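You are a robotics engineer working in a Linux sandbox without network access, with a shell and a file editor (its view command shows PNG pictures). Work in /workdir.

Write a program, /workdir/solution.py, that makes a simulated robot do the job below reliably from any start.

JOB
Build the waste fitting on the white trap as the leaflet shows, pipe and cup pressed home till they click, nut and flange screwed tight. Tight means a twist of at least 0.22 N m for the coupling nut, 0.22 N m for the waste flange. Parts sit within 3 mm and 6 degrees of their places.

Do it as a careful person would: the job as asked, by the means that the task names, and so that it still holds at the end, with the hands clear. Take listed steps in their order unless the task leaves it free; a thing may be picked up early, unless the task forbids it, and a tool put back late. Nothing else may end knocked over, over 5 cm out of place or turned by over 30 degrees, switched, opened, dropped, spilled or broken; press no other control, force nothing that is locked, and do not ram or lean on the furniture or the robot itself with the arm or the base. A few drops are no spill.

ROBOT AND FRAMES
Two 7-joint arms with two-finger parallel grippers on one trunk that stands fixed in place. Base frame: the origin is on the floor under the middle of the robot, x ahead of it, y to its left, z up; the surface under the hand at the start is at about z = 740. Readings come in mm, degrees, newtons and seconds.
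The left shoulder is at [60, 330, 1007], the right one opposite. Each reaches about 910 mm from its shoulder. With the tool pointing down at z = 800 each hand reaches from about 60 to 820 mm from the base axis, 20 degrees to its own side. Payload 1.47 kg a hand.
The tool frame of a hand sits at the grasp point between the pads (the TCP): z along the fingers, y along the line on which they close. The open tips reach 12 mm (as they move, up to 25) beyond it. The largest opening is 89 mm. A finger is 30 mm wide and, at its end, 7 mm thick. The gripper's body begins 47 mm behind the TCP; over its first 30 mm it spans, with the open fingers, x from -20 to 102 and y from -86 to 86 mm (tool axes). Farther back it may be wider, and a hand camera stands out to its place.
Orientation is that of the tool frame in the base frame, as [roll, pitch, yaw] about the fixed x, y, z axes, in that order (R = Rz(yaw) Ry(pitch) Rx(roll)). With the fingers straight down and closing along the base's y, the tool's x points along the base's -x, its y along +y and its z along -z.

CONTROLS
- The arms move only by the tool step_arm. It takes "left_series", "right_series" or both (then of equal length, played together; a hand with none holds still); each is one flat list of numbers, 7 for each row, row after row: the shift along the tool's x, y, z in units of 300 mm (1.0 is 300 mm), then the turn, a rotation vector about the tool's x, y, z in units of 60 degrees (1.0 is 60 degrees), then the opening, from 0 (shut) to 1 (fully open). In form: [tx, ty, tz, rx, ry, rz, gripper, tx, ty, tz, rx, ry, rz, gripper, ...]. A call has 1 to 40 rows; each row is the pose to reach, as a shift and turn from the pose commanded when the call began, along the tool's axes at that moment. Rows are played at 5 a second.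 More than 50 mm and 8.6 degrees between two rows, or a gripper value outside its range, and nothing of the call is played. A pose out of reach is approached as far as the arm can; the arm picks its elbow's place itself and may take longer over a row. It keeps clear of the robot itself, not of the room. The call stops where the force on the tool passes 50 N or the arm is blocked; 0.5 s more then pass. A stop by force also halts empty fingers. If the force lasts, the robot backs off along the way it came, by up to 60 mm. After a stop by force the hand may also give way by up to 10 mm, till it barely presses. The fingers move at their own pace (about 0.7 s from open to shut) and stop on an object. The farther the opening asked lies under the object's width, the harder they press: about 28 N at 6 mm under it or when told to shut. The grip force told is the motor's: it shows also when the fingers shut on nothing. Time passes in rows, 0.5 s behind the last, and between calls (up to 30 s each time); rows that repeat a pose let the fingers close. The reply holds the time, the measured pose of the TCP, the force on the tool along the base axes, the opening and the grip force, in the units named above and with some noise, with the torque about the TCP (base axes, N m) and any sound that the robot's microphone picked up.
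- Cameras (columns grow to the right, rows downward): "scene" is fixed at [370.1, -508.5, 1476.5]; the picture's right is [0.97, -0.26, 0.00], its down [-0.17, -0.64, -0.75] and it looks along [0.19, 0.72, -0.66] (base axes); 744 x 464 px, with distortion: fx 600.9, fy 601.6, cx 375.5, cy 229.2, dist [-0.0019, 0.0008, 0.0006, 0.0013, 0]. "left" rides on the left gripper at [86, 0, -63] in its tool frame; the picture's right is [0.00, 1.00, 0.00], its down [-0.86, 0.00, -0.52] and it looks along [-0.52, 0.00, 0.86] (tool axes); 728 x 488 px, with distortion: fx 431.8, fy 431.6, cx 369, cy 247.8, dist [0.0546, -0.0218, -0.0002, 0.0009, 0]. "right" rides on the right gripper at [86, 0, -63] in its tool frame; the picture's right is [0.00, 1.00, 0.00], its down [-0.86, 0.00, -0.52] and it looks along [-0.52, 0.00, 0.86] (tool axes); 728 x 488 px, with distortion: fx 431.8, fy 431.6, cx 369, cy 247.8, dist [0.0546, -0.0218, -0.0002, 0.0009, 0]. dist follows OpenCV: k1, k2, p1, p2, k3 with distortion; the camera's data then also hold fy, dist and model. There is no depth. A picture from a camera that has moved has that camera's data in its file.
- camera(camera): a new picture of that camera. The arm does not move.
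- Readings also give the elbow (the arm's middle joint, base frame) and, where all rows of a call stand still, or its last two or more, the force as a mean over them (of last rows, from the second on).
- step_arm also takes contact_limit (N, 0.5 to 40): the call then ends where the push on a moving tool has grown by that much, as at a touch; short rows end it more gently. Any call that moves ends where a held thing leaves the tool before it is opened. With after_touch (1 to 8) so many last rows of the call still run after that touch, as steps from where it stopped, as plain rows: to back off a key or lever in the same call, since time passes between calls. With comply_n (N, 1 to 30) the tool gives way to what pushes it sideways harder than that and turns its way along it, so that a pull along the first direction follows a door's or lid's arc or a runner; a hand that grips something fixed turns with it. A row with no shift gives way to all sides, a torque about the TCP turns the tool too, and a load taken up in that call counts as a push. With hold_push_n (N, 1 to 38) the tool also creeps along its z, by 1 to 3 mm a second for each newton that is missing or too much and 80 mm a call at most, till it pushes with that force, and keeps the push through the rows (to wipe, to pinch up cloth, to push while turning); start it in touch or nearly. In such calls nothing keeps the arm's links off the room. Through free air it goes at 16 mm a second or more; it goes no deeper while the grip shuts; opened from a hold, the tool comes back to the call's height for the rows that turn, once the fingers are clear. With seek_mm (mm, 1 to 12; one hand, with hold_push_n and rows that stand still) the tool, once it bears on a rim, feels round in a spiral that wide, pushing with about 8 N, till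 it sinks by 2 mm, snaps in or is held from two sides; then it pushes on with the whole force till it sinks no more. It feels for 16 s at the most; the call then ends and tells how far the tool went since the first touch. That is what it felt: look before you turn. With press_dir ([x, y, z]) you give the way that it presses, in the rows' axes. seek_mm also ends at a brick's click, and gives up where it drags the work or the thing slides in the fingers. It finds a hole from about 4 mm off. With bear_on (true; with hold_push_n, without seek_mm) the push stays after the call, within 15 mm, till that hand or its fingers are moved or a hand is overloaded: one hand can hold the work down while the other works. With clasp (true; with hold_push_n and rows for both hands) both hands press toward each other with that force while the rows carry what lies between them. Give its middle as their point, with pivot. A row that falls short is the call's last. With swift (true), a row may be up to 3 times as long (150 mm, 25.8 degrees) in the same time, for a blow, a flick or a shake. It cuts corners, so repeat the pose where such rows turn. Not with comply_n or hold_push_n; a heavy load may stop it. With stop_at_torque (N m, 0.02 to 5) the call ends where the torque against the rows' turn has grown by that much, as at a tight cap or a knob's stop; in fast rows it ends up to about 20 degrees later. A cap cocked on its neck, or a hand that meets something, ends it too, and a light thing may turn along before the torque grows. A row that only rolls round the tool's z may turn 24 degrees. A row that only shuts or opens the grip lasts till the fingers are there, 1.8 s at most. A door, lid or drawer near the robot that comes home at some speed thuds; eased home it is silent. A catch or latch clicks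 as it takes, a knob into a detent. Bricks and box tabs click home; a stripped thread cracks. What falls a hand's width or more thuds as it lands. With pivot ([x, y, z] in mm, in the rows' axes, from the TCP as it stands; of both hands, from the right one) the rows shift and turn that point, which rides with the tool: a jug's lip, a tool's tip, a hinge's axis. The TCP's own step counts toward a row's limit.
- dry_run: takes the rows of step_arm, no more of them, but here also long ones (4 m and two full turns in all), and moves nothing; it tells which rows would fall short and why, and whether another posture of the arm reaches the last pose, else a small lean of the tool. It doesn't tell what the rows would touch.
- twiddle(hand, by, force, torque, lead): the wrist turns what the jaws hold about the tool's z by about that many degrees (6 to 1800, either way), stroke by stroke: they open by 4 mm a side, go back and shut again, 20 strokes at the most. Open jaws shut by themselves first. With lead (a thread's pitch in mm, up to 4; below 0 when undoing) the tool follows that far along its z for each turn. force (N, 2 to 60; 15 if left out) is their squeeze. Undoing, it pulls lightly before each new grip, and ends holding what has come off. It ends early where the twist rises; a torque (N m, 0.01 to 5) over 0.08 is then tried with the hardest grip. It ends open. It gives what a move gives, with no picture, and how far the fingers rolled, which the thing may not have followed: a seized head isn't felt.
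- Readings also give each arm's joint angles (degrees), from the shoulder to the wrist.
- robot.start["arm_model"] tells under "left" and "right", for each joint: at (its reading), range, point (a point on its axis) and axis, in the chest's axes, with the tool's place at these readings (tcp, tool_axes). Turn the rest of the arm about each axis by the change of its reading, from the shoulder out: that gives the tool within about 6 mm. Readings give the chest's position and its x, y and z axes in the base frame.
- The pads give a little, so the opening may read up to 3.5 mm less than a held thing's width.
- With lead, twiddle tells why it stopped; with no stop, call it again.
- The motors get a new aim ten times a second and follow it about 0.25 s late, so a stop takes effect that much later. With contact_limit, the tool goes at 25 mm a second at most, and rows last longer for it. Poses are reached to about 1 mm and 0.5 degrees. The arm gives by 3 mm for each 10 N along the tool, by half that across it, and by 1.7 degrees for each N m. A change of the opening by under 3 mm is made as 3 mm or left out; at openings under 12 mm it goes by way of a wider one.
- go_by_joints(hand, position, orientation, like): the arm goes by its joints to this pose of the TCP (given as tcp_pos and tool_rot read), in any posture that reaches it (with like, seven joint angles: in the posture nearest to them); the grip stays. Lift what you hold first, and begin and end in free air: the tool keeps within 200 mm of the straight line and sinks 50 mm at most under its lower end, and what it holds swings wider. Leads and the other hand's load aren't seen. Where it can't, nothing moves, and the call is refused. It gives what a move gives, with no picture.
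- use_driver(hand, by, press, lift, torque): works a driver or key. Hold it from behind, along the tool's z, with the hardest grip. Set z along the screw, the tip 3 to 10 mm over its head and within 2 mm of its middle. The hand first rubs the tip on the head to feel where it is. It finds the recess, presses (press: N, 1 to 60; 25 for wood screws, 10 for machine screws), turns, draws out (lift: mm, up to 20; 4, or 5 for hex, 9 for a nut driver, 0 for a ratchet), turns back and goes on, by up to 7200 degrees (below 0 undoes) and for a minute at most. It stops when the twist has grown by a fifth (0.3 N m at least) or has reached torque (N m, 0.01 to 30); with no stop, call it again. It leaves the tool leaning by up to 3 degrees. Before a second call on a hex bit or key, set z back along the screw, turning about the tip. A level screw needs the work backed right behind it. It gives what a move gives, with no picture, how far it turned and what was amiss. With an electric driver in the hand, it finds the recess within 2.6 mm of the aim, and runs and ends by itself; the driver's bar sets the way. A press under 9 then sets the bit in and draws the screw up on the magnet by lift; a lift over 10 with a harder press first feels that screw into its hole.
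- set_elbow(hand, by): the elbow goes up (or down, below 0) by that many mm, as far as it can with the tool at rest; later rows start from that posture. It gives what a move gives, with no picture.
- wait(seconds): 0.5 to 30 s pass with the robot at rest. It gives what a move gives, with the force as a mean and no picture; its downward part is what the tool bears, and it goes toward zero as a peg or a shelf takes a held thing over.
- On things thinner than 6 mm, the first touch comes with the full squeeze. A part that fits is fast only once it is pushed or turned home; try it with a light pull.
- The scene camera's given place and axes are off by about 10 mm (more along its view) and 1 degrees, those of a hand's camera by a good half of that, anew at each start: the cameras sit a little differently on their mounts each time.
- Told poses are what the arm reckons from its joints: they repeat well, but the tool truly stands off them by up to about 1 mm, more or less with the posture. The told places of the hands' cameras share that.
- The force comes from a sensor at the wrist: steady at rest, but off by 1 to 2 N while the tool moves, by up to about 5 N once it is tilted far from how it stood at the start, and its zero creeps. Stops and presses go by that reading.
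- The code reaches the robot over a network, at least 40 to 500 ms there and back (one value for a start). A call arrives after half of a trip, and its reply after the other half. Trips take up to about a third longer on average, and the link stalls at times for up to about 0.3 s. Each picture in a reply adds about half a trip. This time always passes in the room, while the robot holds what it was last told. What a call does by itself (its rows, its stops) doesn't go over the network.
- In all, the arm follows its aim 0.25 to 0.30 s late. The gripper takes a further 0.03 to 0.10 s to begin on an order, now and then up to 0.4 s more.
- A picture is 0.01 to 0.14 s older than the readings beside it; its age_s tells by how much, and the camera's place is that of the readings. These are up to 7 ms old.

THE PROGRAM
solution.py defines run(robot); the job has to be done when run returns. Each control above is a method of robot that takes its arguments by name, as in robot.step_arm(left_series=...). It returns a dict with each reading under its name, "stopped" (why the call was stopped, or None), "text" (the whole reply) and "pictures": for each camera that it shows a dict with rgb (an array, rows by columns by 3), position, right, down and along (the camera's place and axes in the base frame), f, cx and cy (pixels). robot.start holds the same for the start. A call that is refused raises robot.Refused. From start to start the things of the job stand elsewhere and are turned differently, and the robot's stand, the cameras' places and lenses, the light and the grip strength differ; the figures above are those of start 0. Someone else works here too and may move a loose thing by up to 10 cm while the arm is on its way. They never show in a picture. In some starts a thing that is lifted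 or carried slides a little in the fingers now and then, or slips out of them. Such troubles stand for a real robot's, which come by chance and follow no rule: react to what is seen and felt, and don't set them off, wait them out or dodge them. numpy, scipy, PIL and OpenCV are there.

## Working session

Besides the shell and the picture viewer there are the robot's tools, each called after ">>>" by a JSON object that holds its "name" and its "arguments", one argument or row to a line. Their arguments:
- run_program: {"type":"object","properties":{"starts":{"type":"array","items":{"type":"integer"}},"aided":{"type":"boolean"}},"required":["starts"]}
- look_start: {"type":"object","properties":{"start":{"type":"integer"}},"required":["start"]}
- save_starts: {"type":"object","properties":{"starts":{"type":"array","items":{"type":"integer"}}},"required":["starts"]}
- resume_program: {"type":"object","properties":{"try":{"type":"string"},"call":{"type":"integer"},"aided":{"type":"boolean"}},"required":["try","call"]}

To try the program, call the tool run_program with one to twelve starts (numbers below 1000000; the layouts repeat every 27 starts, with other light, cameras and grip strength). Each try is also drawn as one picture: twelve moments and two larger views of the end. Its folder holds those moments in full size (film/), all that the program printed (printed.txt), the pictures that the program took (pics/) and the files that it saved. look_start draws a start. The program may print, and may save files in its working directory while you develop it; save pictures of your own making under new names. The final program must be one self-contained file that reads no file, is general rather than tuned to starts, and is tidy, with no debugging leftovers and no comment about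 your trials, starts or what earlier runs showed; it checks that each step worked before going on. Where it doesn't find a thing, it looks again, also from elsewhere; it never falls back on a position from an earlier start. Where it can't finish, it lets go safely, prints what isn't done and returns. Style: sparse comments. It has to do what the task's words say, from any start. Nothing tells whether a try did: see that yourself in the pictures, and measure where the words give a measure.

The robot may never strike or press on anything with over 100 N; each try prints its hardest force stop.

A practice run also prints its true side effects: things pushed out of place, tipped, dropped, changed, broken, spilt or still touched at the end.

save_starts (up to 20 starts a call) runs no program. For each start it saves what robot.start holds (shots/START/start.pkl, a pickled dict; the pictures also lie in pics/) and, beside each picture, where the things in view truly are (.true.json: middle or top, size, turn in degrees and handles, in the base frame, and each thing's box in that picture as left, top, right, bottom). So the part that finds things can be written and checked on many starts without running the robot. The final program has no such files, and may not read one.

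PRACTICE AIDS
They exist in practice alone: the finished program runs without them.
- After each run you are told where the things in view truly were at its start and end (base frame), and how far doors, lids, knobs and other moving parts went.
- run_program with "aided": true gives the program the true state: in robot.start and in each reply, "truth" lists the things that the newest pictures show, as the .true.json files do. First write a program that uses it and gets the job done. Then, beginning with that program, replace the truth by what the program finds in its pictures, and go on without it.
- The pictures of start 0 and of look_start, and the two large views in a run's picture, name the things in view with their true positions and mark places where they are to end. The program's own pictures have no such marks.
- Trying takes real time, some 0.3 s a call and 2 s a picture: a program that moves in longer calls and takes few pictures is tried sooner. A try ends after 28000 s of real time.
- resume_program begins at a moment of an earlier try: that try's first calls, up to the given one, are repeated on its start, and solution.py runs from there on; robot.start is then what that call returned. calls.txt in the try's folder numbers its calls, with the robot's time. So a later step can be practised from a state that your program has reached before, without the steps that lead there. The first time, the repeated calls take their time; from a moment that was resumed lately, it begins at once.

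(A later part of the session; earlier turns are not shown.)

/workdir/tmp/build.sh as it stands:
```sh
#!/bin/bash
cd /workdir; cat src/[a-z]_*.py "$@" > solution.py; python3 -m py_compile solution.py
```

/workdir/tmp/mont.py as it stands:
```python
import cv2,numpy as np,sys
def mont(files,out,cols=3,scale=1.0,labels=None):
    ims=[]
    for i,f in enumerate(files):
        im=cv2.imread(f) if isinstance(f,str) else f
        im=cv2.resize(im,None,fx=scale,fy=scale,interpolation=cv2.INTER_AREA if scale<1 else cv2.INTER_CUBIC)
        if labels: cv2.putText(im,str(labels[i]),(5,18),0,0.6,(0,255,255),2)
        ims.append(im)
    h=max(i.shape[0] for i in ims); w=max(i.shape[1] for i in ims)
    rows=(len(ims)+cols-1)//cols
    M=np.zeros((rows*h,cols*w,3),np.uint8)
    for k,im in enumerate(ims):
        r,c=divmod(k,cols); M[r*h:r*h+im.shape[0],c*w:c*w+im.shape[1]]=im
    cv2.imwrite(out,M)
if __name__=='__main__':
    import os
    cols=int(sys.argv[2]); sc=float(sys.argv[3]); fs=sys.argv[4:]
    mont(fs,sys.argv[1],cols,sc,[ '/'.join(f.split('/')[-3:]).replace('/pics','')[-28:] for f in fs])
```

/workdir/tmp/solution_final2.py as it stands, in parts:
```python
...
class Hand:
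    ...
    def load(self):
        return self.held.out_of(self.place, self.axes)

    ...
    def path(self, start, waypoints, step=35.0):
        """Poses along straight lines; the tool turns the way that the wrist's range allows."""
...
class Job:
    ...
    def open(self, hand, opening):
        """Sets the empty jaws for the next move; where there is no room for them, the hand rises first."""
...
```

>>> {"name": "run_program", "arguments": {
  "starts": [2001,2003,2005,2007,2009,2011,2013,2015,2017,2019,2021,2023]
}}

```text
start 2001: the program ran to its end; ended at 1765 s after 823 calls; force stops 0; side effects: none; picture: runs/109_start2001/film.png
truly, at the start (base frame, mm): pipe seal middle [567.0, 204.0, 744.0], turned -78.0 degrees; waste gasket middle [456.0, 156.0, 744.0], turned -104.0 degrees; basin plug middle [471.0, -227.0, 755.0], turned 19.0 degrees; tail pipe middle [740.0, 253.0, 756.0], turned -152.0 degrees; coupling nut middle [482.0, 2.0, 751.0], turned 27.0 degrees; waste cup middle [703.0, -38.0, 762.0], turned -126.0 degrees; waste flange middle [676.0, -137.0, 754.0], turned 118.0 degrees
truly, at the end (base frame, mm): waste gasket middle [600.0, 50.0, 908.0], turned -128.0 degrees; basin plug middle [601.0, 50.0, 916.0], turned 127.0 degrees; tail pipe middle [600.0, 50.0, 842.0], turned -82.0 degrees; coupling nut middle [600.0, 50.0, 833.0], turned 33.0 degrees; waste cup middle [600.0, 50.0, 886.0], turned -121.0 degrees; waste flange middle [600.0, 50.0, 906.0], turned -82.0 degrees
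pipe: it slipped out of the fingers
pipe: it slipped out of the fingers
nut: it slipped out of the fingers
flange: it slipped out of the fingers
flange: it slipped out of the fingers
flange: it slipped out of the fingers
flange: it slipped out of the fingers
flange: it slipped out of the fingers
plug: it slipped out of the fingers
plug: it slipped out of the fingers
plug: it slipped out of the fingers
plug: it slipped out of the fingers
plug: it slipped out of the fingers
the waste fitting is built

start 2003: the program ran to its end; ended at 735 s after 383 calls; force stops 0; side effects: none; picture: runs/109_start2003/film.png
truly, at the start (base frame, mm): pipe seal middle [529.0, 21.0, 744.0], turned -159.0 degrees; waste gasket middle [589.0, -108.0, 744.0], turned -75.0 degrees; basin plug middle [693.0, -213.0, 755.0], turned 36.0 degrees; tail pipe middle [539.0, 245.0, 756.0], turned 52.0 degrees; coupling nut middle [747.0, 205.0, 751.0], turned -152.0 degrees; waste cup middle [666.0, 229.0, 762.0], turned -79.0 degrees; waste flange middle [499.0, 105.0, 754.0], turned 140.0 degrees
truly, at the end (base frame, mm): waste gasket middle [650.0, 49.0, 908.0], turned -55.0 degrees; tail pipe middle [650.0, 50.0, 842.0], turned 132.0 degrees; coupling nut middle [650.0, 50.0, 833.0], turned -179.0 degrees; waste cup middle [650.0, 50.0, 886.0], turned -96.0 degrees; waste flange middle [650.0, 50.0, 906.0], turned 131.0 degrees
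pipe: it is no longer where it was
the waste fitting is built

start 2005: the program ran to its end; ended at 723 s after 381 calls; force stops 0; side effects: none; picture: runs/109_start2005/film.png
truly, at the start (base frame, mm): pipe seal middle [538.0, -33.0, 744.0], turned 121.0 degrees; waste gasket middle [443.0, 113.0, 744.0], turned 151.0 degrees; basin plug middle [552.0, -147.0, 755.0], turned -155.0 degrees; tail pipe middle [526.0, 138.0, 756.0], turned 55.0 degrees; coupling nut middle [499.0, 380.0, 751.0], turned 77.0 degrees; waste cup middle [529.0, -239.0, 762.0], turned 150.0 degrees; waste flange middle [680.0, -66.0, 754.0], turned -9.0 degrees
truly, at the end (base frame, mm): waste gasket middle [601.0, 99.0, 908.0], turned 154.0 degrees; basin plug middle [600.0, 100.0, 916.0], turned -133.0 degrees; tail pipe middle [600.0, 100.0, 842.0], turned 59.0 degrees; coupling nut middle [600.0, 100.0, 833.0], turned 50.0 degrees; waste cup middle [600.0, 100.0, 886.0], turned 178.0 degrees; waste flange middle [600.0, 100.0, 906.0], turned 0.0 degrees
the waste fitting is built

start 2007: the program ran to its end; ended at 873 s after 420 calls; force stops 0; side effects: none; picture: runs/109_start2007/film.png
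truly, at the start (base frame, mm): pipe seal middle [565.0, 356.0, 744.0], turned 87.0 degrees; waste gasket middle [700.0, -106.0, 744.0], turned -52.0 degrees; basin plug middle [490.0, 125.0, 755.0], turned 58.0 degrees; tail pipe middle [720.0, 298.0, 756.0], turned -120.0 degrees; coupling nut middle [688.0, 451.0, 751.0], turned 95.0 degrees; waste cup middle [728.0, -8.0, 762.0], turned -27.0 degrees; waste flange middle [609.0, -40.0, 754.0], turned 107.0 degrees
truly, at the end (base frame, mm): waste gasket middle [601.0, 150.0, 908.0], turned -80.0 degrees; basin plug middle [600.0, 149.0, 916.0], turned 75.0 degrees; tail pipe middle [600.0, 150.0, 842.0], turned 46.0 degrees; coupling nut middle [600.0, 150.0, 833.0], turned 55.0 degrees; waste cup middle [600.0, 150.0, 886.0], turned -10.0 degrees; waste flange middle [600.0, 150.0, 906.0], turned 115.0 degrees
the waste fitting is built

start 2009: the program ran to its end; ended at 769 s after 388 calls; force stops 0; side effects: none; picture: runs/109_start2009/film.png
truly, at the start (base frame, mm): pipe seal middle [523.0, 154.0, 744.0], turned 135.0 degrees; waste gasket middle [475.0, -94.0, 744.0], turned 36.0 degrees; basin plug middle [624.0, -327.0, 755.0], turned -119.0 degrees; tail pipe middle [469.0, 24.0, 756.0], turned -129.0 degrees; coupling nut middle [560.0, 249.0, 751.0], turned -132.0 degrees; waste cup middle [664.0, 74.0, 762.0], turned 165.0 degrees; waste flange middle [706.0, -259.0, 754.0], turned -68.0 degrees
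truly, at the end (base frame, mm): waste gasket middle [600.0, -50.0, 908.0], turned 24.0 degrees; basin plug middle [600.0, -50.0, 916.0], turned -82.0 degrees; tail pipe middle [600.0, -50.0, 842.0], turned 61.0 degrees; coupling nut middle [600.0, -50.0, 833.0], turned -153.0 degrees; waste cup middle [600.0, -50.0, 886.0], turned 166.0 degrees; waste flange middle [600.0, -50.0, 906.0], turned -89.0 degrees
the waste fitting is built

start 2011: the program ran to its end; ended at 681 s after 380 calls; force stops 0; side effects: none; picture: runs/109_start2011/film.png
truly, at the start (base frame, mm): pipe seal middle [455.0, 342.0, 744.0], turned 70.0 degrees; waste gasket middle [519.0, -9.0, 744.0], turned -168.0 degrees; basin plug middle [577.0, -182.0, 755.0], turned 87.0 degrees; tail pipe middle [757.0, 410.0, 756.0], turned -56.0 degrees; coupling nut middle [677.0, 300.0, 751.0], turned -116.0 degrees; waste cup middle [563.0, 245.0, 762.0], turned 139.0 degrees; waste flange middle [672.0, -42.0, 754.0], turned 155.0 degrees
truly, at the end (base frame, mm): waste gasket middle [600.0, 100.0, 908.0], turned -141.0 degrees; basin plug middle [600.0, 100.0, 916.0], turned 104.0 degrees; tail pipe middle [600.0, 100.0, 842.0], turned 45.0 degrees; coupling nut middle [600.0, 100.0, 833.0], turned -140.0 degrees; waste cup middle [600.0, 100.0, 886.0], turned 138.0 degrees; waste flange middle [600.0, 100.0, 906.0], turned 141.0 degrees
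the waste fitting is built

start 2013: the program ran to its end; ended at 741 s after 369 calls; force stops 0; side effects: none; picture: runs/109_start2013/film.png
truly, at the start (base frame, mm): pipe seal middle [552.0, -9.0, 744.0], turned -93.0 degrees; waste gasket middle [634.0, -167.0, 744.0], turned 172.0 degrees; basin plug middle [673.0, -285.0, 755.0], turned 38.0 degrees; tail pipe middle [747.0, 221.0, 756.0], turned -139.0 degrees; coupling nut middle [550.0, -82.0, 751.0], turned -116.0 degrees; waste cup middle [684.0, 138.0, 762.0], turned -172.0 degrees; waste flange middle [439.0, -32.0, 754.0], turned -65.0 degrees
truly, at the end (base frame, mm): waste gasket middle [651.0, 0.0, 908.0], turned 151.0 degrees; tail pipe middle [650.0, 0.0, 842.0], turned -133.0 degrees; coupling nut middle [650.0, 0.0, 833.0], turned -139.0 degrees; waste cup middle [650.0, 0.0, 886.0], turned 180.0 degrees; waste flange middle [650.0, 0.0, 906.0], turned -97.0 degrees
the waste fitting is built

start 2015: the program ran to its end; ended at 861 s after 439 calls; force stops 0; side effects: none; picture: runs/109_start2015/film.png
truly, at the start (base frame, mm): pipe seal middle [485.0, 70.0, 744.0], turned 94.0 degrees; waste gasket middle [391.0, -205.0, 744.0], turned -110.0 degrees; basin plug middle [761.0, -301.0, 755.0], turned -52.0 degrees; tail pipe middle [476.0, 226.0, 756.0], turned 159.0 degrees; coupling nut middle [526.0, -122.0, 751.0], turned -108.0 degrees; waste cup middle [669.0, 214.0, 762.0], turned -155.0 degrees; waste flange middle [624.0, -138.0, 754.0], turned 152.0 degrees
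truly, at the end (base frame, mm): waste gasket middle [601.0, 50.0, 908.0], turned -98.0 degrees; basin plug middle [600.0, 50.0, 916.0], turned -16.0 degrees; tail pipe middle [600.0, 50.0, 842.0], turned -60.0 degrees; coupling nut middle [600.0, 50.0, 833.0], turned -100.0 degrees; waste cup middle [600.0, 50.0, 886.0], turned -169.0 degrees; waste flange middle [600.0, 50.0, 906.0], turned -176.0 degrees
gasket: it slipped out of the fingers
flange: it slipped out of the fingers
the waste fitting is built

start 2017: the program ran to its end; ended at 724 s after 387 calls; force stops 0; side effects: none; picture: runs/109_start2017/film.png
truly, at the start (base frame, mm): pipe seal middle [699.0, 278.0, 744.0], turned -10.0 degrees; waste gasket middle [647.0, -377.0, 744.0], turned -159.0 degrees; basin plug middle [720.0, -181.0, 755.0], turned 150.0 degrees; tail pipe middle [519.0, 152.0, 756.0], turned 142.0 degrees; coupling nut middle [695.0, 168.0, 751.0], turned -79.0 degrees; waste cup middle [552.0, -354.0, 762.0], turned -71.0 degrees; waste flange middle [409.0, -101.0, 754.0], turned 89.0 degrees
truly, at the end (base frame, mm): pipe seal middle [650.0, 0.0, 836.0], turned -32.0 degrees; waste gasket middle [650.0, 0.0, 908.0], turned -103.0 degrees; basin plug middle [650.0, -1.0, 916.0], turned 166.0 degrees; tail pipe middle [650.0, 0.0, 842.0], turned 75.0 degrees; coupling nut middle [650.0, 0.0, 833.0], turned -104.0 degrees; waste cup middle [650.0, 0.0, 886.0], turned -35.0 degrees; waste flange middle [650.0, 0.0, 906.0], turned 78.0 degrees
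the waste fitting is built

start 2019: the program ran to its end; ended at 804 s after 380 calls; force stops 0; side effects: none; picture: runs/109_start2019/film.png
truly, at the start (base frame, mm): pipe seal middle [697.0, 284.0, 744.0], turned 131.0 degrees; waste gasket middle [384.0, -55.0, 744.0], turned -158.0 degrees; basin plug middle [622.0, -216.0, 755.0], turned -82.0 degrees; tail pipe middle [478.0, 4.0, 756.0], turned 144.0 degrees; coupling nut middle [655.0, 182.0, 751.0], turned -22.0 degrees; waste cup middle [620.0, -345.0, 762.0], turned 100.0 degrees; waste flange middle [683.0, -92.0, 754.0], turned 33.0 degrees
truly, at the end (base frame, mm): pipe seal middle [600.0, 50.0, 836.0], turned 107.0 degrees; waste gasket middle [600.0, 50.0, 908.0], turned -164.0 degrees; tail pipe middle [600.0, 50.0, 842.0], turned -60.0 degrees; coupling nut middle [600.0, 50.0, 833.0], turned -47.0 degrees; waste cup middle [600.0, 50.0, 886.0], turned 139.0 degrees; waste flange middle [600.0, 50.0, 906.0], turned 43.0 degrees
gasket: it is no longer where it was
the waste fitting is built

start 2021: the program ran to its end; ended at 726 s after 380 calls; force stops 0; side effects: none; picture: runs/109_start2021/film.png
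truly, at the start (base frame, mm): pipe seal middle [670.0, 300.0, 744.0], turned 153.0 degrees; waste gasket middle [484.0, 88.0, 744.0], turned 118.0 degrees; basin plug middle [562.0, -224.0, 755.0], turned -30.0 degrees; tail pipe middle [701.0, 157.0, 756.0], turned -134.0 degrees; coupling nut middle [495.0, -62.0, 751.0], turned -112.0 degrees; waste cup middle [647.0, -93.0, 762.0], turned 159.0 degrees; waste flange middle [659.0, -277.0, 754.0], turned -10.0 degrees
truly, at the end (base frame, mm): pipe seal middle [601.0, 50.0, 836.0], turned 130.0 degrees; waste gasket middle [600.0, 51.0, 908.0], turned 116.0 degrees; basin plug middle [600.0, 50.0, 916.0], turned -4.0 degrees; tail pipe middle [600.0, 50.0, 842.0], turned -106.0 degrees; coupling nut middle [600.0, 50.0, 833.0], turned -126.0 degrees; waste cup middle [600.0, 50.0, 886.0], turned -178.0 degrees; waste flange middle [600.0, 50.0, 906.0], turned 10.0 degrees
the waste fitting is built

start 2023: the program ran to its end; ended at 864 s after 373 calls; force stops 0; side effects: none; picture: runs/109_start2023/film.png
truly, at the start (base frame, mm): pipe seal middle [495.0, 209.0, 744.0], turned 177.0 degrees; waste gasket middle [644.0, -143.0, 744.0], turned 104.0 degrees; basin plug middle [726.0, -129.0, 755.0], turned -41.0 degrees; tail pipe middle [507.0, 57.0, 756.0], turned -57.0 degrees; coupling nut middle [767.0, 51.0, 751.0], turned 113.0 degrees; waste cup middle [686.0, 310.0, 762.0], turned 167.0 degrees; waste flange middle [611.0, -242.0, 754.0], turned 125.0 degrees
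truly, at the end (base frame, mm): waste gasket middle [650.0, 99.0, 908.0], turned 139.0 degrees; basin plug middle [650.0, 99.0, 916.0], turned -27.0 degrees; tail pipe middle [650.0, 100.0, 842.0], turned -75.0 degrees; coupling nut middle [650.0, 100.0, 833.0], turned 134.0 degrees; waste cup middle [650.0, 100.0, 886.0], turned 153.0 degrees; waste flange middle [650.0, 100.0, 906.0], turned 135.0 degrees
the waste fitting is built
```

```bash
cd /workdir && ls runs/109_start2003 runs/109_start2003/film; ls runs/109_start2003/pics | tail -8; cat runs/109_start2003/pics/$(ls runs/109_start2003/pics | grep json | tail -1); cat tmp/at.py
```

```text
runs/109_start2003:
calls.txt
film
film.png
pics
printed.txt
solution.py

runs/109_start2003/film:
00_0s.png
01_25s.png
02_54s.png
03_83s.png
04_110s.png
05_139s.png
06_190s.png
07_237s.png
08_296s.png
09_435s.png
10_566s.png
11_735s.png
411_right.json
411_right.png
414_right.json
414_right.png
423_right.json
423_right.png
428_right.json
428_right.png
{"position": [697.5, 80.6, 1055.0], "right": [0.5395, -0.842, 0.0012], "down": [-0.7199, -0.4605, 0.5192], "along": [-0.4367, -0.2809, -0.8546], "f": 431.8, "cx": 369.0, "cy": 247.8, "fy": 431.6, "dist": [0.0546, -0.0218, -0.0002, 0.0009, 0], "model": "radial", "age_s": 0.032}"""at.py out cols x0,y0,x1,y1 scale run:time ...  montage of the pictures taken nearest to these times"""
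import sys,glob,cv2; sys.path.insert(0,'/workdir/tmp')
from mont import mont
def pic(run,t):
    d=glob.glob('/workdir/runs/'+run)[0]
    fs=[f for f in sorted(glob.glob(d+'/pics/*.png')) if not f.split('/')[-1].startswith('000')]
    calls=[float(l.split()[1]) for l in open(d+'/calls.txt') if 'camera' in l]
    calls=calls[-len(fs):] if len(calls)>len(fs) else calls
    k=min(range(len(calls)),key=lambda k:abs(calls[k]-t)); return fs[k],calls[k]
if __name__=='__main__':
    x0,y0,x1,y1=map(int,sys.argv[3].split(',')); ims=[];lab=[]
    for a in sys.argv[5:]:
        r,t=a.split(':'); f,tt=pic(r,float(t)); ims.append(cv2.imread(f)[y0:y1,x0:x1]); lab.append('%s %.0f %s'%(r[-6:],tt,f.split('/')[-1][:5]))
    mont(ims,sys.argv[1],int(sys.argv[2]),float(sys.argv[4]),lab)
```

View /workdir/runs/109_start2003/film.png

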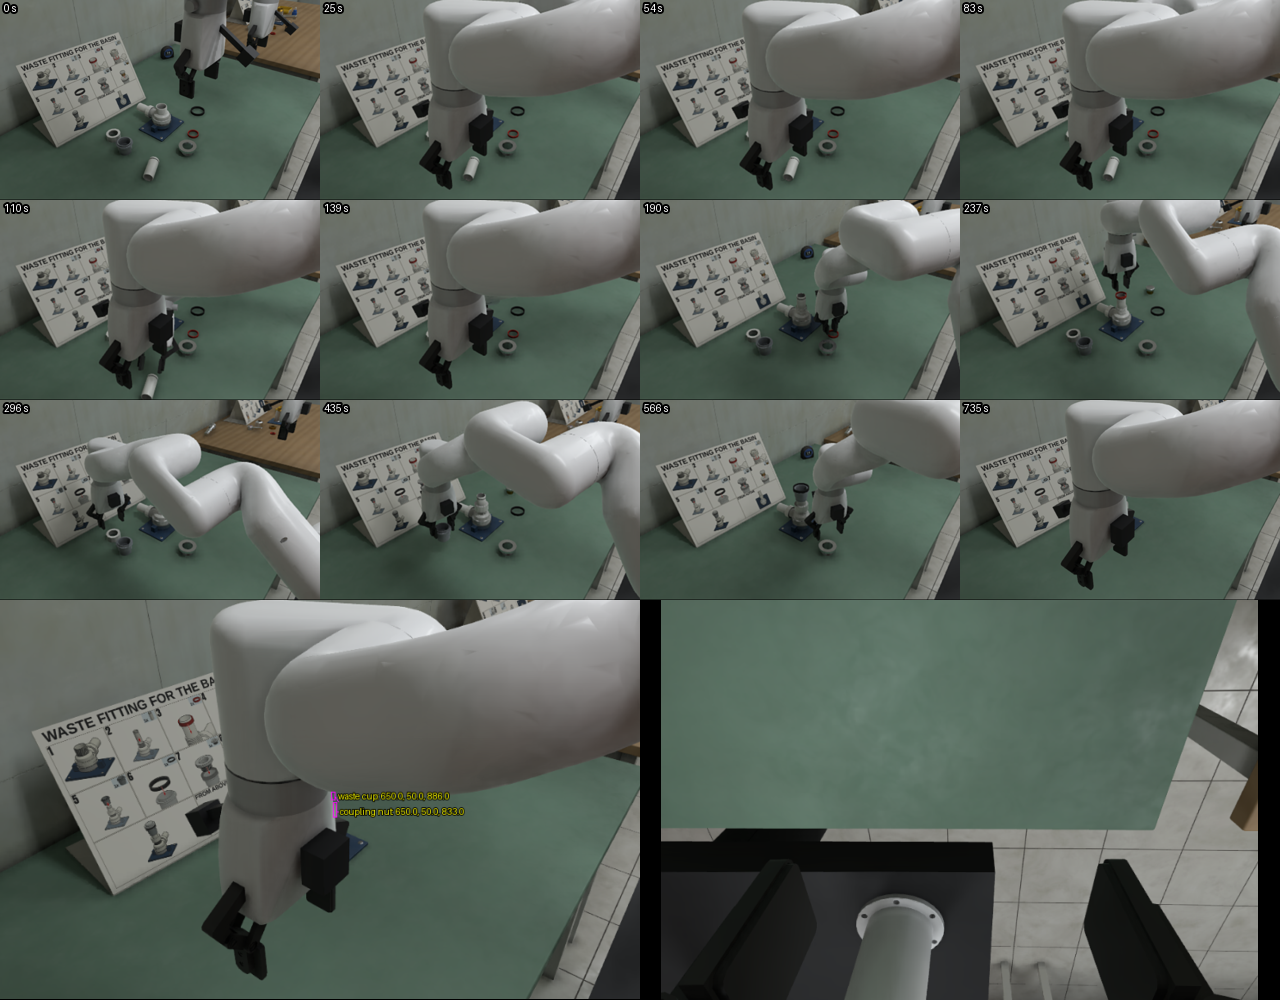

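```bash
cd /workdir && cat > tmp/ends.py <<'EOF'
"""ends.py RUN : last hand picture of each try, and the last picture that shows the seal on the stack from the checking pose"""
import sys,glob,cv2,json,numpy as np; sys.path.insert(0,'/workdir/tmp')
from mont import mont
a,b,lab=[],[],[]
for d in sorted(glob.glob('/workdir/runs/%s_*'%sys.argv[1])):
    fs=sorted(glob.glob(d+'/pics/*.png'),key=lambda f:int(f.split('/')[-1].split('_')[0]))
    a.append(cv2.imread(fs[-1])[60:400,200:540]); lab.append(d.split('start')[1])
    best=None
    for f in fs[3:]:
        c=json.load(open(f[:-3]+'json'))
        if abs(c['position'][2]-(740+144.6+50+63))<9 and c['along'][2]<-0.84 and c['along'][2]>-0.87:
            im=cv2.imread(f)[60:400,200:540].astype(float)
            red=((im[...,2]>1.5*im[...,1])&(im[...,2]>40))[:, 90:250].sum()
            if red>300: best=f
    b.append(cv2.imread(best)[60:400,200:540] if best else np.zeros((340,340,3),np.uint8))
mont(a,'/workdir/tmp/m.png',6,0.7,lab); mont(b,'/workdir/tmp/m2.png',6,0.7,lab)
EOF
python3 tmp/ends.py 109
```

```text
(no output)
```

View /workdir/tmp/m.png

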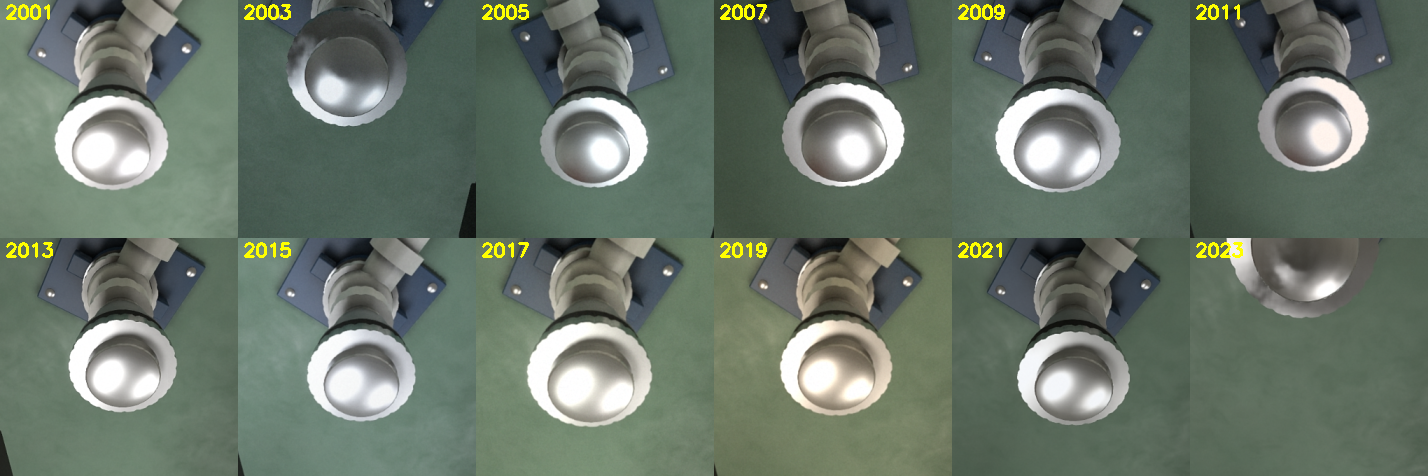

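View /workdir/tmp/m2.png

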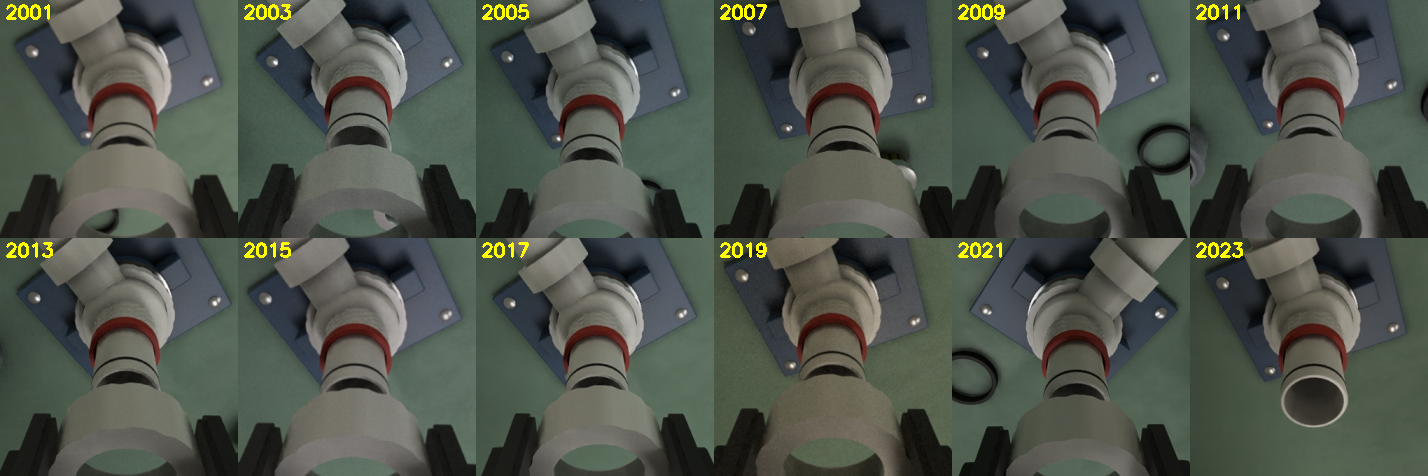

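>>> {"name": "run_program", "arguments": {
  "starts": [2000,2002,2004,2006,2008,2010,2012,2014,2016,2018,2020,2022]
}}

```text
start 2000: the program ran to its end; ended at 772 s after 426 calls; force stops 0; side effects: none; picture: runs/110_start2000/film.png
truly, at the start (base frame, mm): pipe seal middle [701.0, 50.0, 744.0], turned -72.0 degrees; waste gasket middle [708.0, -374.0, 744.0], turned 71.0 degrees; basin plug middle [492.0, -305.0, 755.0], turned 12.0 degrees; tail pipe middle [661.0, 204.0, 756.0], turned -95.0 degrees; coupling nut middle [580.0, 91.0, 751.0], turned -126.0 degrees; waste cup middle [424.0, -49.0, 762.0], turned 36.0 degrees; waste flange middle [468.0, -154.0, 754.0], turned -161.0 degrees
truly, at the end (base frame, mm): waste gasket middle [600.0, -50.0, 908.0], turned -81.0 degrees; basin plug middle [600.0, -51.0, 916.0], turned 42.0 degrees; tail pipe middle [600.0, -50.0, 842.0], turned 105.0 degrees; coupling nut middle [600.0, -50.0, 833.0], turned -133.0 degrees; waste cup middle [600.0, -50.0, 886.0], turned 40.0 degrees; waste flange middle [600.0, -50.0, 906.0], turned -164.0 degrees
gasket: it slipped out of the fingers
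the waste fitting is built

start 2002: the program ran to its end; ended at 920 s after 473 calls; force stops 0; side effects: none; picture: runs/110_start2002/film.png
truly, at the start (base frame, mm): pipe seal middle [575.0, 217.0, 744.0], turned -130.0 degrees; waste gasket middle [514.0, -177.0, 744.0], turned 122.0 degrees; basin plug middle [716.0, -178.0, 755.0], turned -174.0 degrees; tail pipe middle [589.0, 125.0, 756.0], turned 127.0 degrees; coupling nut middle [716.0, 96.0, 751.0], turned -170.0 degrees; waste cup middle [611.0, -172.0, 762.0], turned -142.0 degrees; waste flange middle [705.0, -384.0, 754.0], turned 136.0 degrees
truly, at the end (base frame, mm): waste gasket middle [600.0, -50.0, 908.0], turned 129.0 degrees; basin plug middle [600.0, -50.0, 916.0], turned -166.0 degrees; tail pipe middle [600.0, -50.0, 842.0], turned 60.0 degrees; coupling nut middle [600.0, -50.0, 833.0], turned 172.0 degrees; waste cup middle [600.0, -50.0, 886.0], turned -155.0 degrees; waste flange middle [600.0, -50.0, 906.0], turned 153.0 degrees
seal: it is no longer where it was
seal: it slipped out of the fingers
the waste fitting is built

start 2004: the program ran to its end; ended at 770 s after 426 calls; force stops 0; side effects: none; picture: runs/110_start2004/film.png
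truly, at the start (base frame, mm): pipe seal middle [716.0, -51.0, 744.0], turned 52.0 degrees; waste gasket middle [575.0, -80.0, 744.0], turned -101.0 degrees; basin plug middle [451.0, -112.0, 755.0], turned -9.0 degrees; tail pipe middle [713.0, 179.0, 756.0], turned 156.0 degrees; coupling nut middle [604.0, 192.0, 751.0], turned 103.0 degrees; waste cup middle [443.0, 58.0, 762.0], turned 125.0 degrees; waste flange middle [583.0, -224.0, 754.0], turned -5.0 degrees
truly, at the end (base frame, mm): waste gasket middle [600.0, 50.0, 908.0], turned -79.0 degrees; basin plug middle [600.0, 50.0, 916.0], turned 11.0 degrees; tail pipe middle [600.0, 50.0, 842.0], turned -106.0 degrees; coupling nut middle [600.0, 50.0, 833.0], turned 83.0 degrees; waste cup middle [600.0, 50.0, 886.0], turned 108.0 degrees; waste flange middle [600.0, 50.0, 906.0], turned 18.0 degrees
the waste fitting is built

start 2006: the program ran to its end; ended at 863 s after 457 calls; force stops 0; side effects: none; picture: runs/110_start2006/film.png
truly, at the start (base frame, mm): pipe seal middle [680.0, -43.0, 744.0], turned -177.0 degrees; waste gasket middle [401.0, -64.0, 744.0], turned 22.0 degrees; basin plug middle [478.0, 103.0, 755.0], turned 108.0 degrees; tail pipe middle [668.0, 343.0, 756.0], turned 76.0 degrees; coupling nut middle [572.0, 280.0, 751.0], turned 167.0 degrees; waste cup middle [368.0, 38.0, 762.0], turned -33.0 degrees; waste flange middle [795.0, -257.0, 754.0], turned -97.0 degrees
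truly, at the end (base frame, mm): basin plug middle [600.0, 50.0, 916.0], turned 97.0 degrees
gasket: it slipped out of the fingers
plug: it is no longer where it was
the waste fitting is built

start 2008: the program ran to its end; ended at 719 s after 368 calls; force stops 0; side effects: none; picture: runs/110_start2008/film.png
truly, at the start (base frame, mm): pipe seal middle [613.0, 443.0, 744.0], turned 115.0 degrees; waste gasket middle [623.0, -76.0, 744.0], turned -166.0 degrees; basin plug middle [725.0, -64.0, 755.0], turned 31.0 degrees; tail pipe middle [541.0, 328.0, 756.0], turned 62.0 degrees; coupling nut middle [688.0, 320.0, 751.0], turned -110.0 degrees; waste cup middle [519.0, 218.0, 762.0], turned 122.0 degrees; waste flange middle [663.0, -201.0, 754.0], turned 2.0 degrees
truly, at the end (base frame, mm): waste gasket middle [600.0, 100.0, 908.0], turned -151.0 degrees; basin plug middle [600.0, 100.0, 916.0], turned 59.0 degrees; tail pipe middle [600.0, 100.0, 842.0], turned 45.0 degrees; coupling nut middle [600.0, 100.0, 833.0], turned -142.0 degrees; waste cup middle [600.0, 100.0, 886.0], turned 107.0 degrees; waste flange middle [600.0, 100.0, 906.0], turned 12.0 degrees
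the waste fitting is built

start 2010: the program ran to its end; ended at 740 s after 395 calls; force stops 0; side effects: none; picture: runs/110_start2010/film.png
truly, at the start (base frame, mm): pipe seal middle [685.0, 281.0, 744.0], turned 79.0 degrees; waste gasket middle [561.0, -95.0, 744.0], turned 105.0 degrees; basin plug middle [643.0, -42.0, 755.0], turned -70.0 degrees; tail pipe middle [538.0, 141.0, 756.0], turned 142.0 degrees; coupling nut middle [754.0, 262.0, 751.0], turned -166.0 degrees; waste cup middle [555.0, 251.0, 762.0], turned 152.0 degrees; waste flange middle [443.0, -75.0, 754.0], turned -75.0 degrees
truly, at the end (base frame, mm): waste gasket middle [651.0, 100.0, 908.0], turned 128.0 degrees; basin plug middle [650.0, 100.0, 916.0], turned -59.0 degrees; tail pipe middle [650.0, 100.0, 842.0], turned 132.0 degrees; coupling nut middle [650.0, 100.0, 833.0], turned 131.0 degrees; waste cup middle [650.0, 100.0, 886.0], turned 144.0 degrees; waste flange middle [650.0, 100.0, 906.0], turned -79.0 degrees
the waste fitting is built

start 2012: the program ran to its end; ended at 792 s after 376 calls; force stops 0; side effects: none; picture: runs/110_start2012/film.png
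truly, at the start (base frame, mm): pipe seal middle [496.0, 194.0, 744.0], turned 169.0 degrees; waste gasket middle [693.0, 47.0, 744.0], turned 70.0 degrees; basin plug middle [751.0, -102.0, 755.0], turned -120.0 degrees; tail pipe middle [416.0, 197.0, 756.0], turned -91.0 degrees; coupling nut middle [482.0, 81.0, 751.0], turned 17.0 degrees; waste cup middle [638.0, -98.0, 762.0], turned -113.0 degrees; waste flange middle [587.0, -215.0, 754.0], turned -28.0 degrees
truly, at the end (base frame, mm): waste gasket middle [601.0, 150.0, 908.0], turned 82.0 degrees; tail pipe middle [600.0, 150.0, 842.0], turned 149.0 degrees; coupling nut middle [600.0, 150.0, 833.0], turned 21.0 degrees; waste cup middle [600.0, 150.0, 886.0], turned -109.0 degrees; waste flange middle [600.0, 150.0, 906.0], turned -7.0 degrees
the waste fitting is built

start 2014: the program ran to its end; ended at 1025 s after 451 calls; force stops 0; side effects: none; picture: runs/110_start2014/film.png
truly, at the start (base frame, mm): pipe seal middle [547.0, 158.0, 744.0], turned 41.0 degrees; waste gasket middle [449.0, 133.0, 744.0], turned 42.0 degrees; basin plug middle [644.0, -276.0, 755.0], turned 136.0 degrees; tail pipe middle [359.0, 85.0, 756.0], turned 4.0 degrees; coupling nut middle [557.0, 263.0, 751.0], turned 122.0 degrees; waste cup middle [593.0, -173.0, 762.0], turned 167.0 degrees; waste flange middle [499.0, -25.0, 754.0], turned 41.0 degrees
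truly, at the end (base frame, mm): waste gasket middle [600.0, 50.0, 908.0], turned 29.0 degrees; basin plug middle [600.0, 50.0, 916.0], turned 176.0 degrees; tail pipe middle [600.0, 50.0, 842.0], turned 120.0 degrees; coupling nut middle [600.0, 50.0, 833.0], turned 110.0 degrees; waste cup middle [600.0, 50.0, 886.0], turned -170.0 degrees; waste flange middle [600.0, 50.0, 906.0], turned -84.0 degrees
flange: it slipped out of the fingers
flange: it slipped out of the fingers
the waste fitting is built

start 2016: the program ran to its end; ended at 963 s after 553 calls; force stops 0; side effects: none; picture: runs/110_start2016/film.png
truly, at the start (base frame, mm): pipe seal middle [598.0, 298.0, 744.0], turned 71.0 degrees; waste gasket middle [660.0, -408.0, 744.0], turned 47.0 degrees; basin plug middle [597.0, -229.0, 755.0], turned -52.0 degrees; tail pipe middle [604.0, 168.0, 756.0], turned 29.0 degrees; coupling nut middle [490.0, -35.0, 751.0], turned -56.0 degrees; waste cup middle [444.0, 99.0, 762.0], turned -32.0 degrees; waste flange middle [709.0, -200.0, 754.0], turned 117.0 degrees
truly, at the end (base frame, mm): waste gasket middle [601.0, 0.0, 908.0], turned 74.0 degrees; basin plug middle [600.0, 0.0, 916.0], turned -37.0 degrees; tail pipe middle [600.0, 0.0, 842.0], turned -119.0 degrees; coupling nut middle [600.0, 0.0, 833.0], turned -66.0 degrees; waste cup middle [600.0, 0.0, 886.0], turned -39.0 degrees; waste flange middle [600.0, 0.0, 906.0], turned 124.0 degrees
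seal: it does not slide home
seal: it does not slide home
seal: it does not slide home
the waste fitting is built

start 2018: the program ran to its end; ended at 859 s after 370 calls; force stops 0; side effects: none; picture: runs/110_start2018/film.png
truly, at the start (base frame, mm): pipe seal middle [589.0, 211.0, 744.0], turned -100.0 degrees; waste gasket middle [640.0, -144.0, 744.0], turned 56.0 degrees; basin plug middle [508.0, -13.0, 755.0], turned -4.0 degrees; tail pipe middle [470.0, 90.0, 756.0], turned 143.0 degrees; coupling nut middle [604.0, 343.0, 751.0], turned 110.0 degrees; waste cup middle [660.0, 135.0, 762.0], turned -164.0 degrees; waste flange middle [697.0, -243.0, 754.0], turned 139.0 degrees
truly, at the end (base frame, mm): waste gasket middle [650.0, 0.0, 908.0], turned 36.0 degrees; basin plug middle [650.0, 0.0, 916.0], turned -2.0 degrees; tail pipe middle [650.0, 0.0, 842.0], turned 93.0 degrees; coupling nut middle [650.0, 0.0, 833.0], turned 79.0 degrees; waste cup middle [650.0, 0.0, 886.0], turned 178.0 degrees; waste flange middle [650.0, 0.0, 906.0], turned 74.0 degrees
pipe: it is no longer where it was
the waste fitting is built

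start 2020: the program ran to its end; ended at 714 s after 375 calls; force stops 0; side effects: none; picture: runs/110_start2020/film.png
truly, at the start (base frame, mm): pipe seal middle [521.0, 217.0, 744.0], turned -40.0 degrees; waste gasket middle [561.0, -128.0, 744.0], turned 139.0 degrees; basin plug middle [325.0, -78.0, 755.0], turned -51.0 degrees; tail pipe middle [626.0, 370.0, 756.0], turned -85.0 degrees; coupling nut middle [632.0, 256.0, 751.0], turned -31.0 degrees; waste cup middle [683.0, -66.0, 762.0], turned -13.0 degrees; waste flange middle [442.0, 4.0, 754.0], turned 123.0 degrees
truly, at the end (base frame, mm): waste gasket middle [600.0, 49.0, 908.0], turned 163.0 degrees; basin plug middle [600.0, 50.0, 916.0], turned -18.0 degrees; tail pipe middle [600.0, 50.0, 842.0], turned -104.0 degrees; coupling nut middle [600.0, 50.0, 833.0], turned -50.0 degrees; waste cup middle [600.0, 50.0, 886.0], turned -15.0 degrees; waste flange middle [600.0, 50.0, 906.0], turned 128.0 degrees
flange: it is no longer where it was
the waste fitting is built

start 2022: the program ran to its end; ended at 732 s after 392 calls; force stops 0; side effects: none; picture: runs/110_start2022/film.png
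truly, at the start (base frame, mm): pipe seal middle [675.0, 182.0, 744.0], turned 95.0 degrees; waste gasket middle [701.0, -331.0, 744.0], turned 115.0 degrees; basin plug middle [576.0, -122.0, 755.0], turned 42.0 degrees; tail pipe middle [593.0, 195.0, 756.0], turned 30.0 degrees; coupling nut middle [477.0, 74.0, 751.0], turned 125.0 degrees; waste cup middle [694.0, -154.0, 762.0], turned 10.0 degrees; waste flange middle [477.0, -249.0, 754.0], turned 56.0 degrees
truly, at the end (base frame, mm): waste gasket middle [600.0, 50.0, 908.0], turned 150.0 degrees; basin plug middle [600.0, 50.0, 916.0], turned 63.0 degrees; tail pipe middle [600.0, 50.0, 842.0], turned -106.0 degrees; coupling nut middle [600.0, 50.0, 833.0], turned 105.0 degrees; waste cup middle [600.0, 50.0, 886.0], turned 33.0 degrees; waste flange middle [600.0, 50.0, 906.0], turned 65.0 degrees
the waste fitting is built
```

```bash
cd /workdir && python3 tmp/ends.py 110
```

```text
(no output)
```

View /workdir/tmp/m.png

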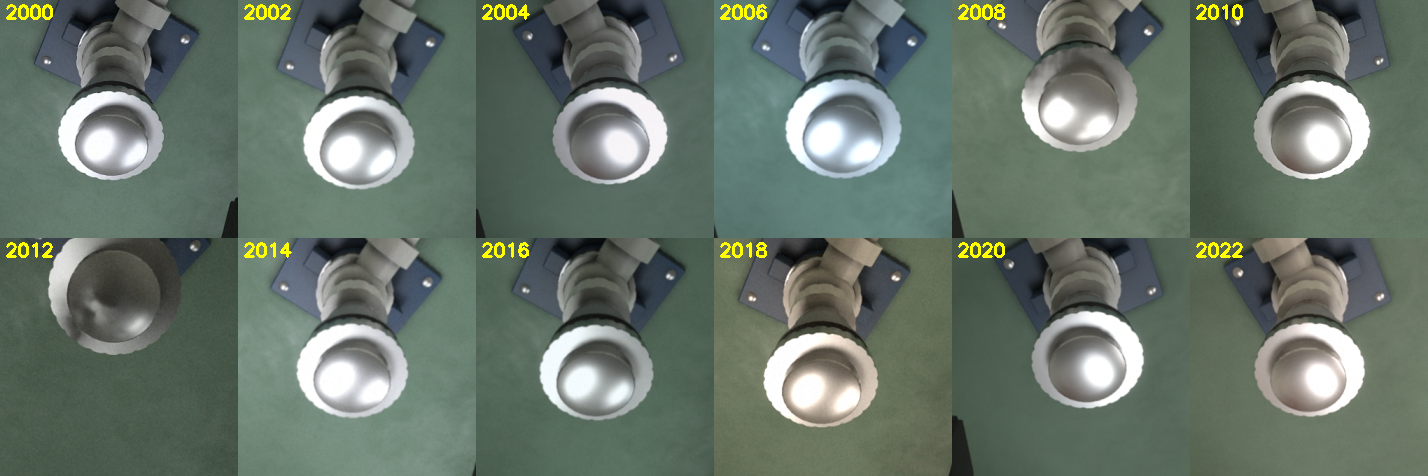

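View /workdir/tmp/m2.png

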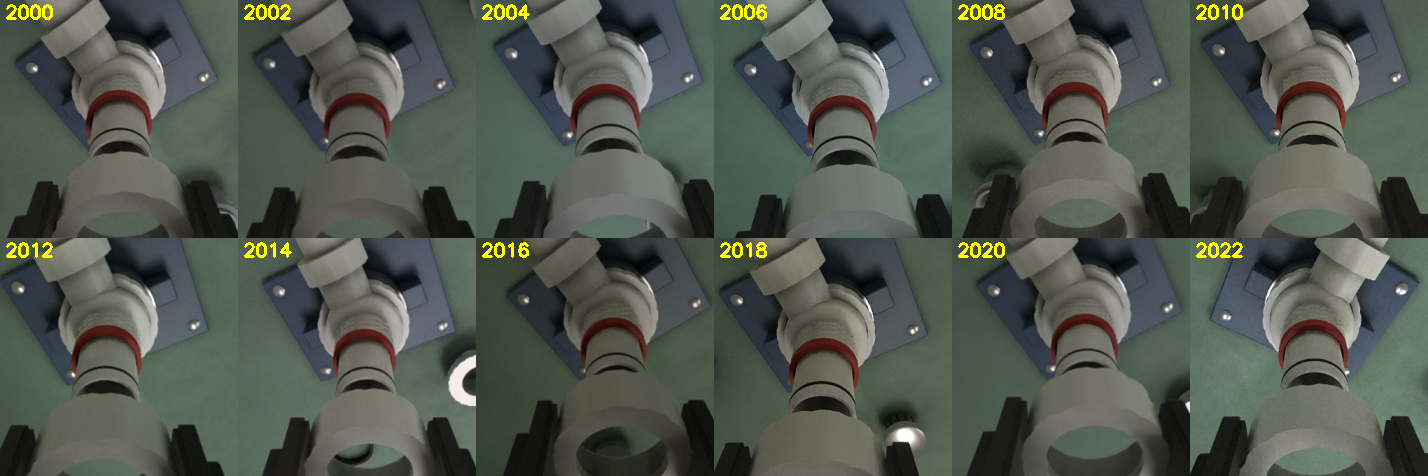

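View /workdir/runs/110_start2006/film.png

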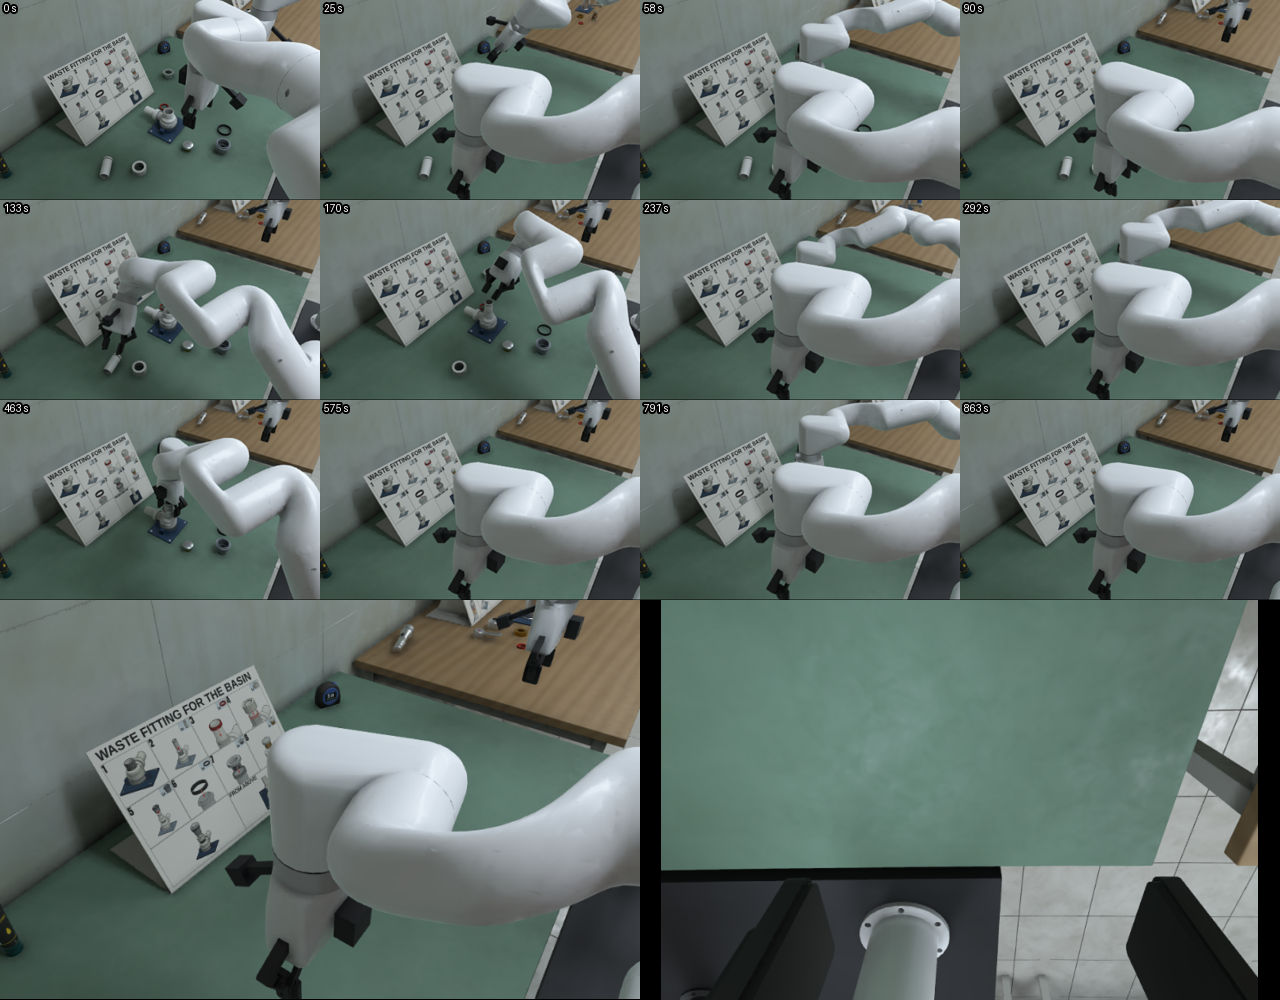

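```bash
cd /workdir && tmp/build.sh tmp/x_log.py
```

```text
(no output)
```

>>> {"name": "run_program", "arguments": {
  "starts": [2001,2016],
  "aided": true
}}

```text
start 2001: the program ran to its end; ended at 868 s after 420 calls; force stops 0; side effects: none; picture: runs/111_start2001/film.png
truly, at the start (base frame, mm): pipe seal middle [567.0, 204.0, 744.0], turned -78.0 degrees; waste gasket middle [456.0, 156.0, 744.0], turned -104.0 degrees; basin plug middle [471.0, -227.0, 755.0], turned 19.0 degrees; tail pipe middle [740.0, 253.0, 756.0], turned -152.0 degrees; coupling nut middle [482.0, 2.0, 751.0], turned 27.0 degrees; waste cup middle [703.0, -38.0, 762.0], turned -126.0 degrees; waste flange middle [676.0, -137.0, 754.0], turned 118.0 degrees
truly, at the end (base frame, mm): pipe seal middle [600.0, 50.0, 836.0], turned -91.0 degrees; waste gasket middle [600.0, 50.0, 908.0], turned -131.0 degrees; basin plug middle [600.0, 50.0, 916.0], turned 46.0 degrees; tail pipe middle [600.0, 50.0, 842.0], turned -104.0 degrees; coupling nut middle [600.0, 50.0, 833.0], turned -132.0 degrees; waste cup middle [600.0, 50.0, 886.0], turned -115.0 degrees; waste flange middle [600.0, 50.0, 906.0], turned 132.0 degrees
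380 nut: it is no longer where it was
867 the waste fitting is built

start 2016: the program ran to its end; ended at 730 s after 390 calls; force stops 0; side effects: none; picture: runs/111_start2016/film.png
truly, at the start (base frame, mm): pipe seal middle [598.0, 298.0, 744.0], turned 71.0 degrees; waste gasket middle [660.0, -408.0, 744.0], turned 47.0 degrees; basin plug middle [597.0, -229.0, 755.0], turned -52.0 degrees; tail pipe middle [604.0, 168.0, 756.0], turned 29.0 degrees; coupling nut middle [490.0, -35.0, 751.0], turned -56.0 degrees; waste cup middle [444.0, 99.0, 762.0], turned -32.0 degrees; waste flange middle [709.0, -200.0, 754.0], turned 117.0 degrees
truly, at the end (base frame, mm): waste gasket middle [601.0, 0.0, 908.0], turned 85.0 degrees; basin plug middle [600.0, 0.0, 916.0], turned -43.0 degrees; tail pipe middle [600.0, 0.0, 842.0], turned -119.0 degrees; coupling nut middle [600.0, 0.0, 833.0], turned -56.0 degrees; waste cup middle [600.0, 0.0, 886.0], turned -39.0 degrees; waste flange middle [600.0, 0.0, 906.0], turned 123.0 degrees
729 the waste fitting is built
```

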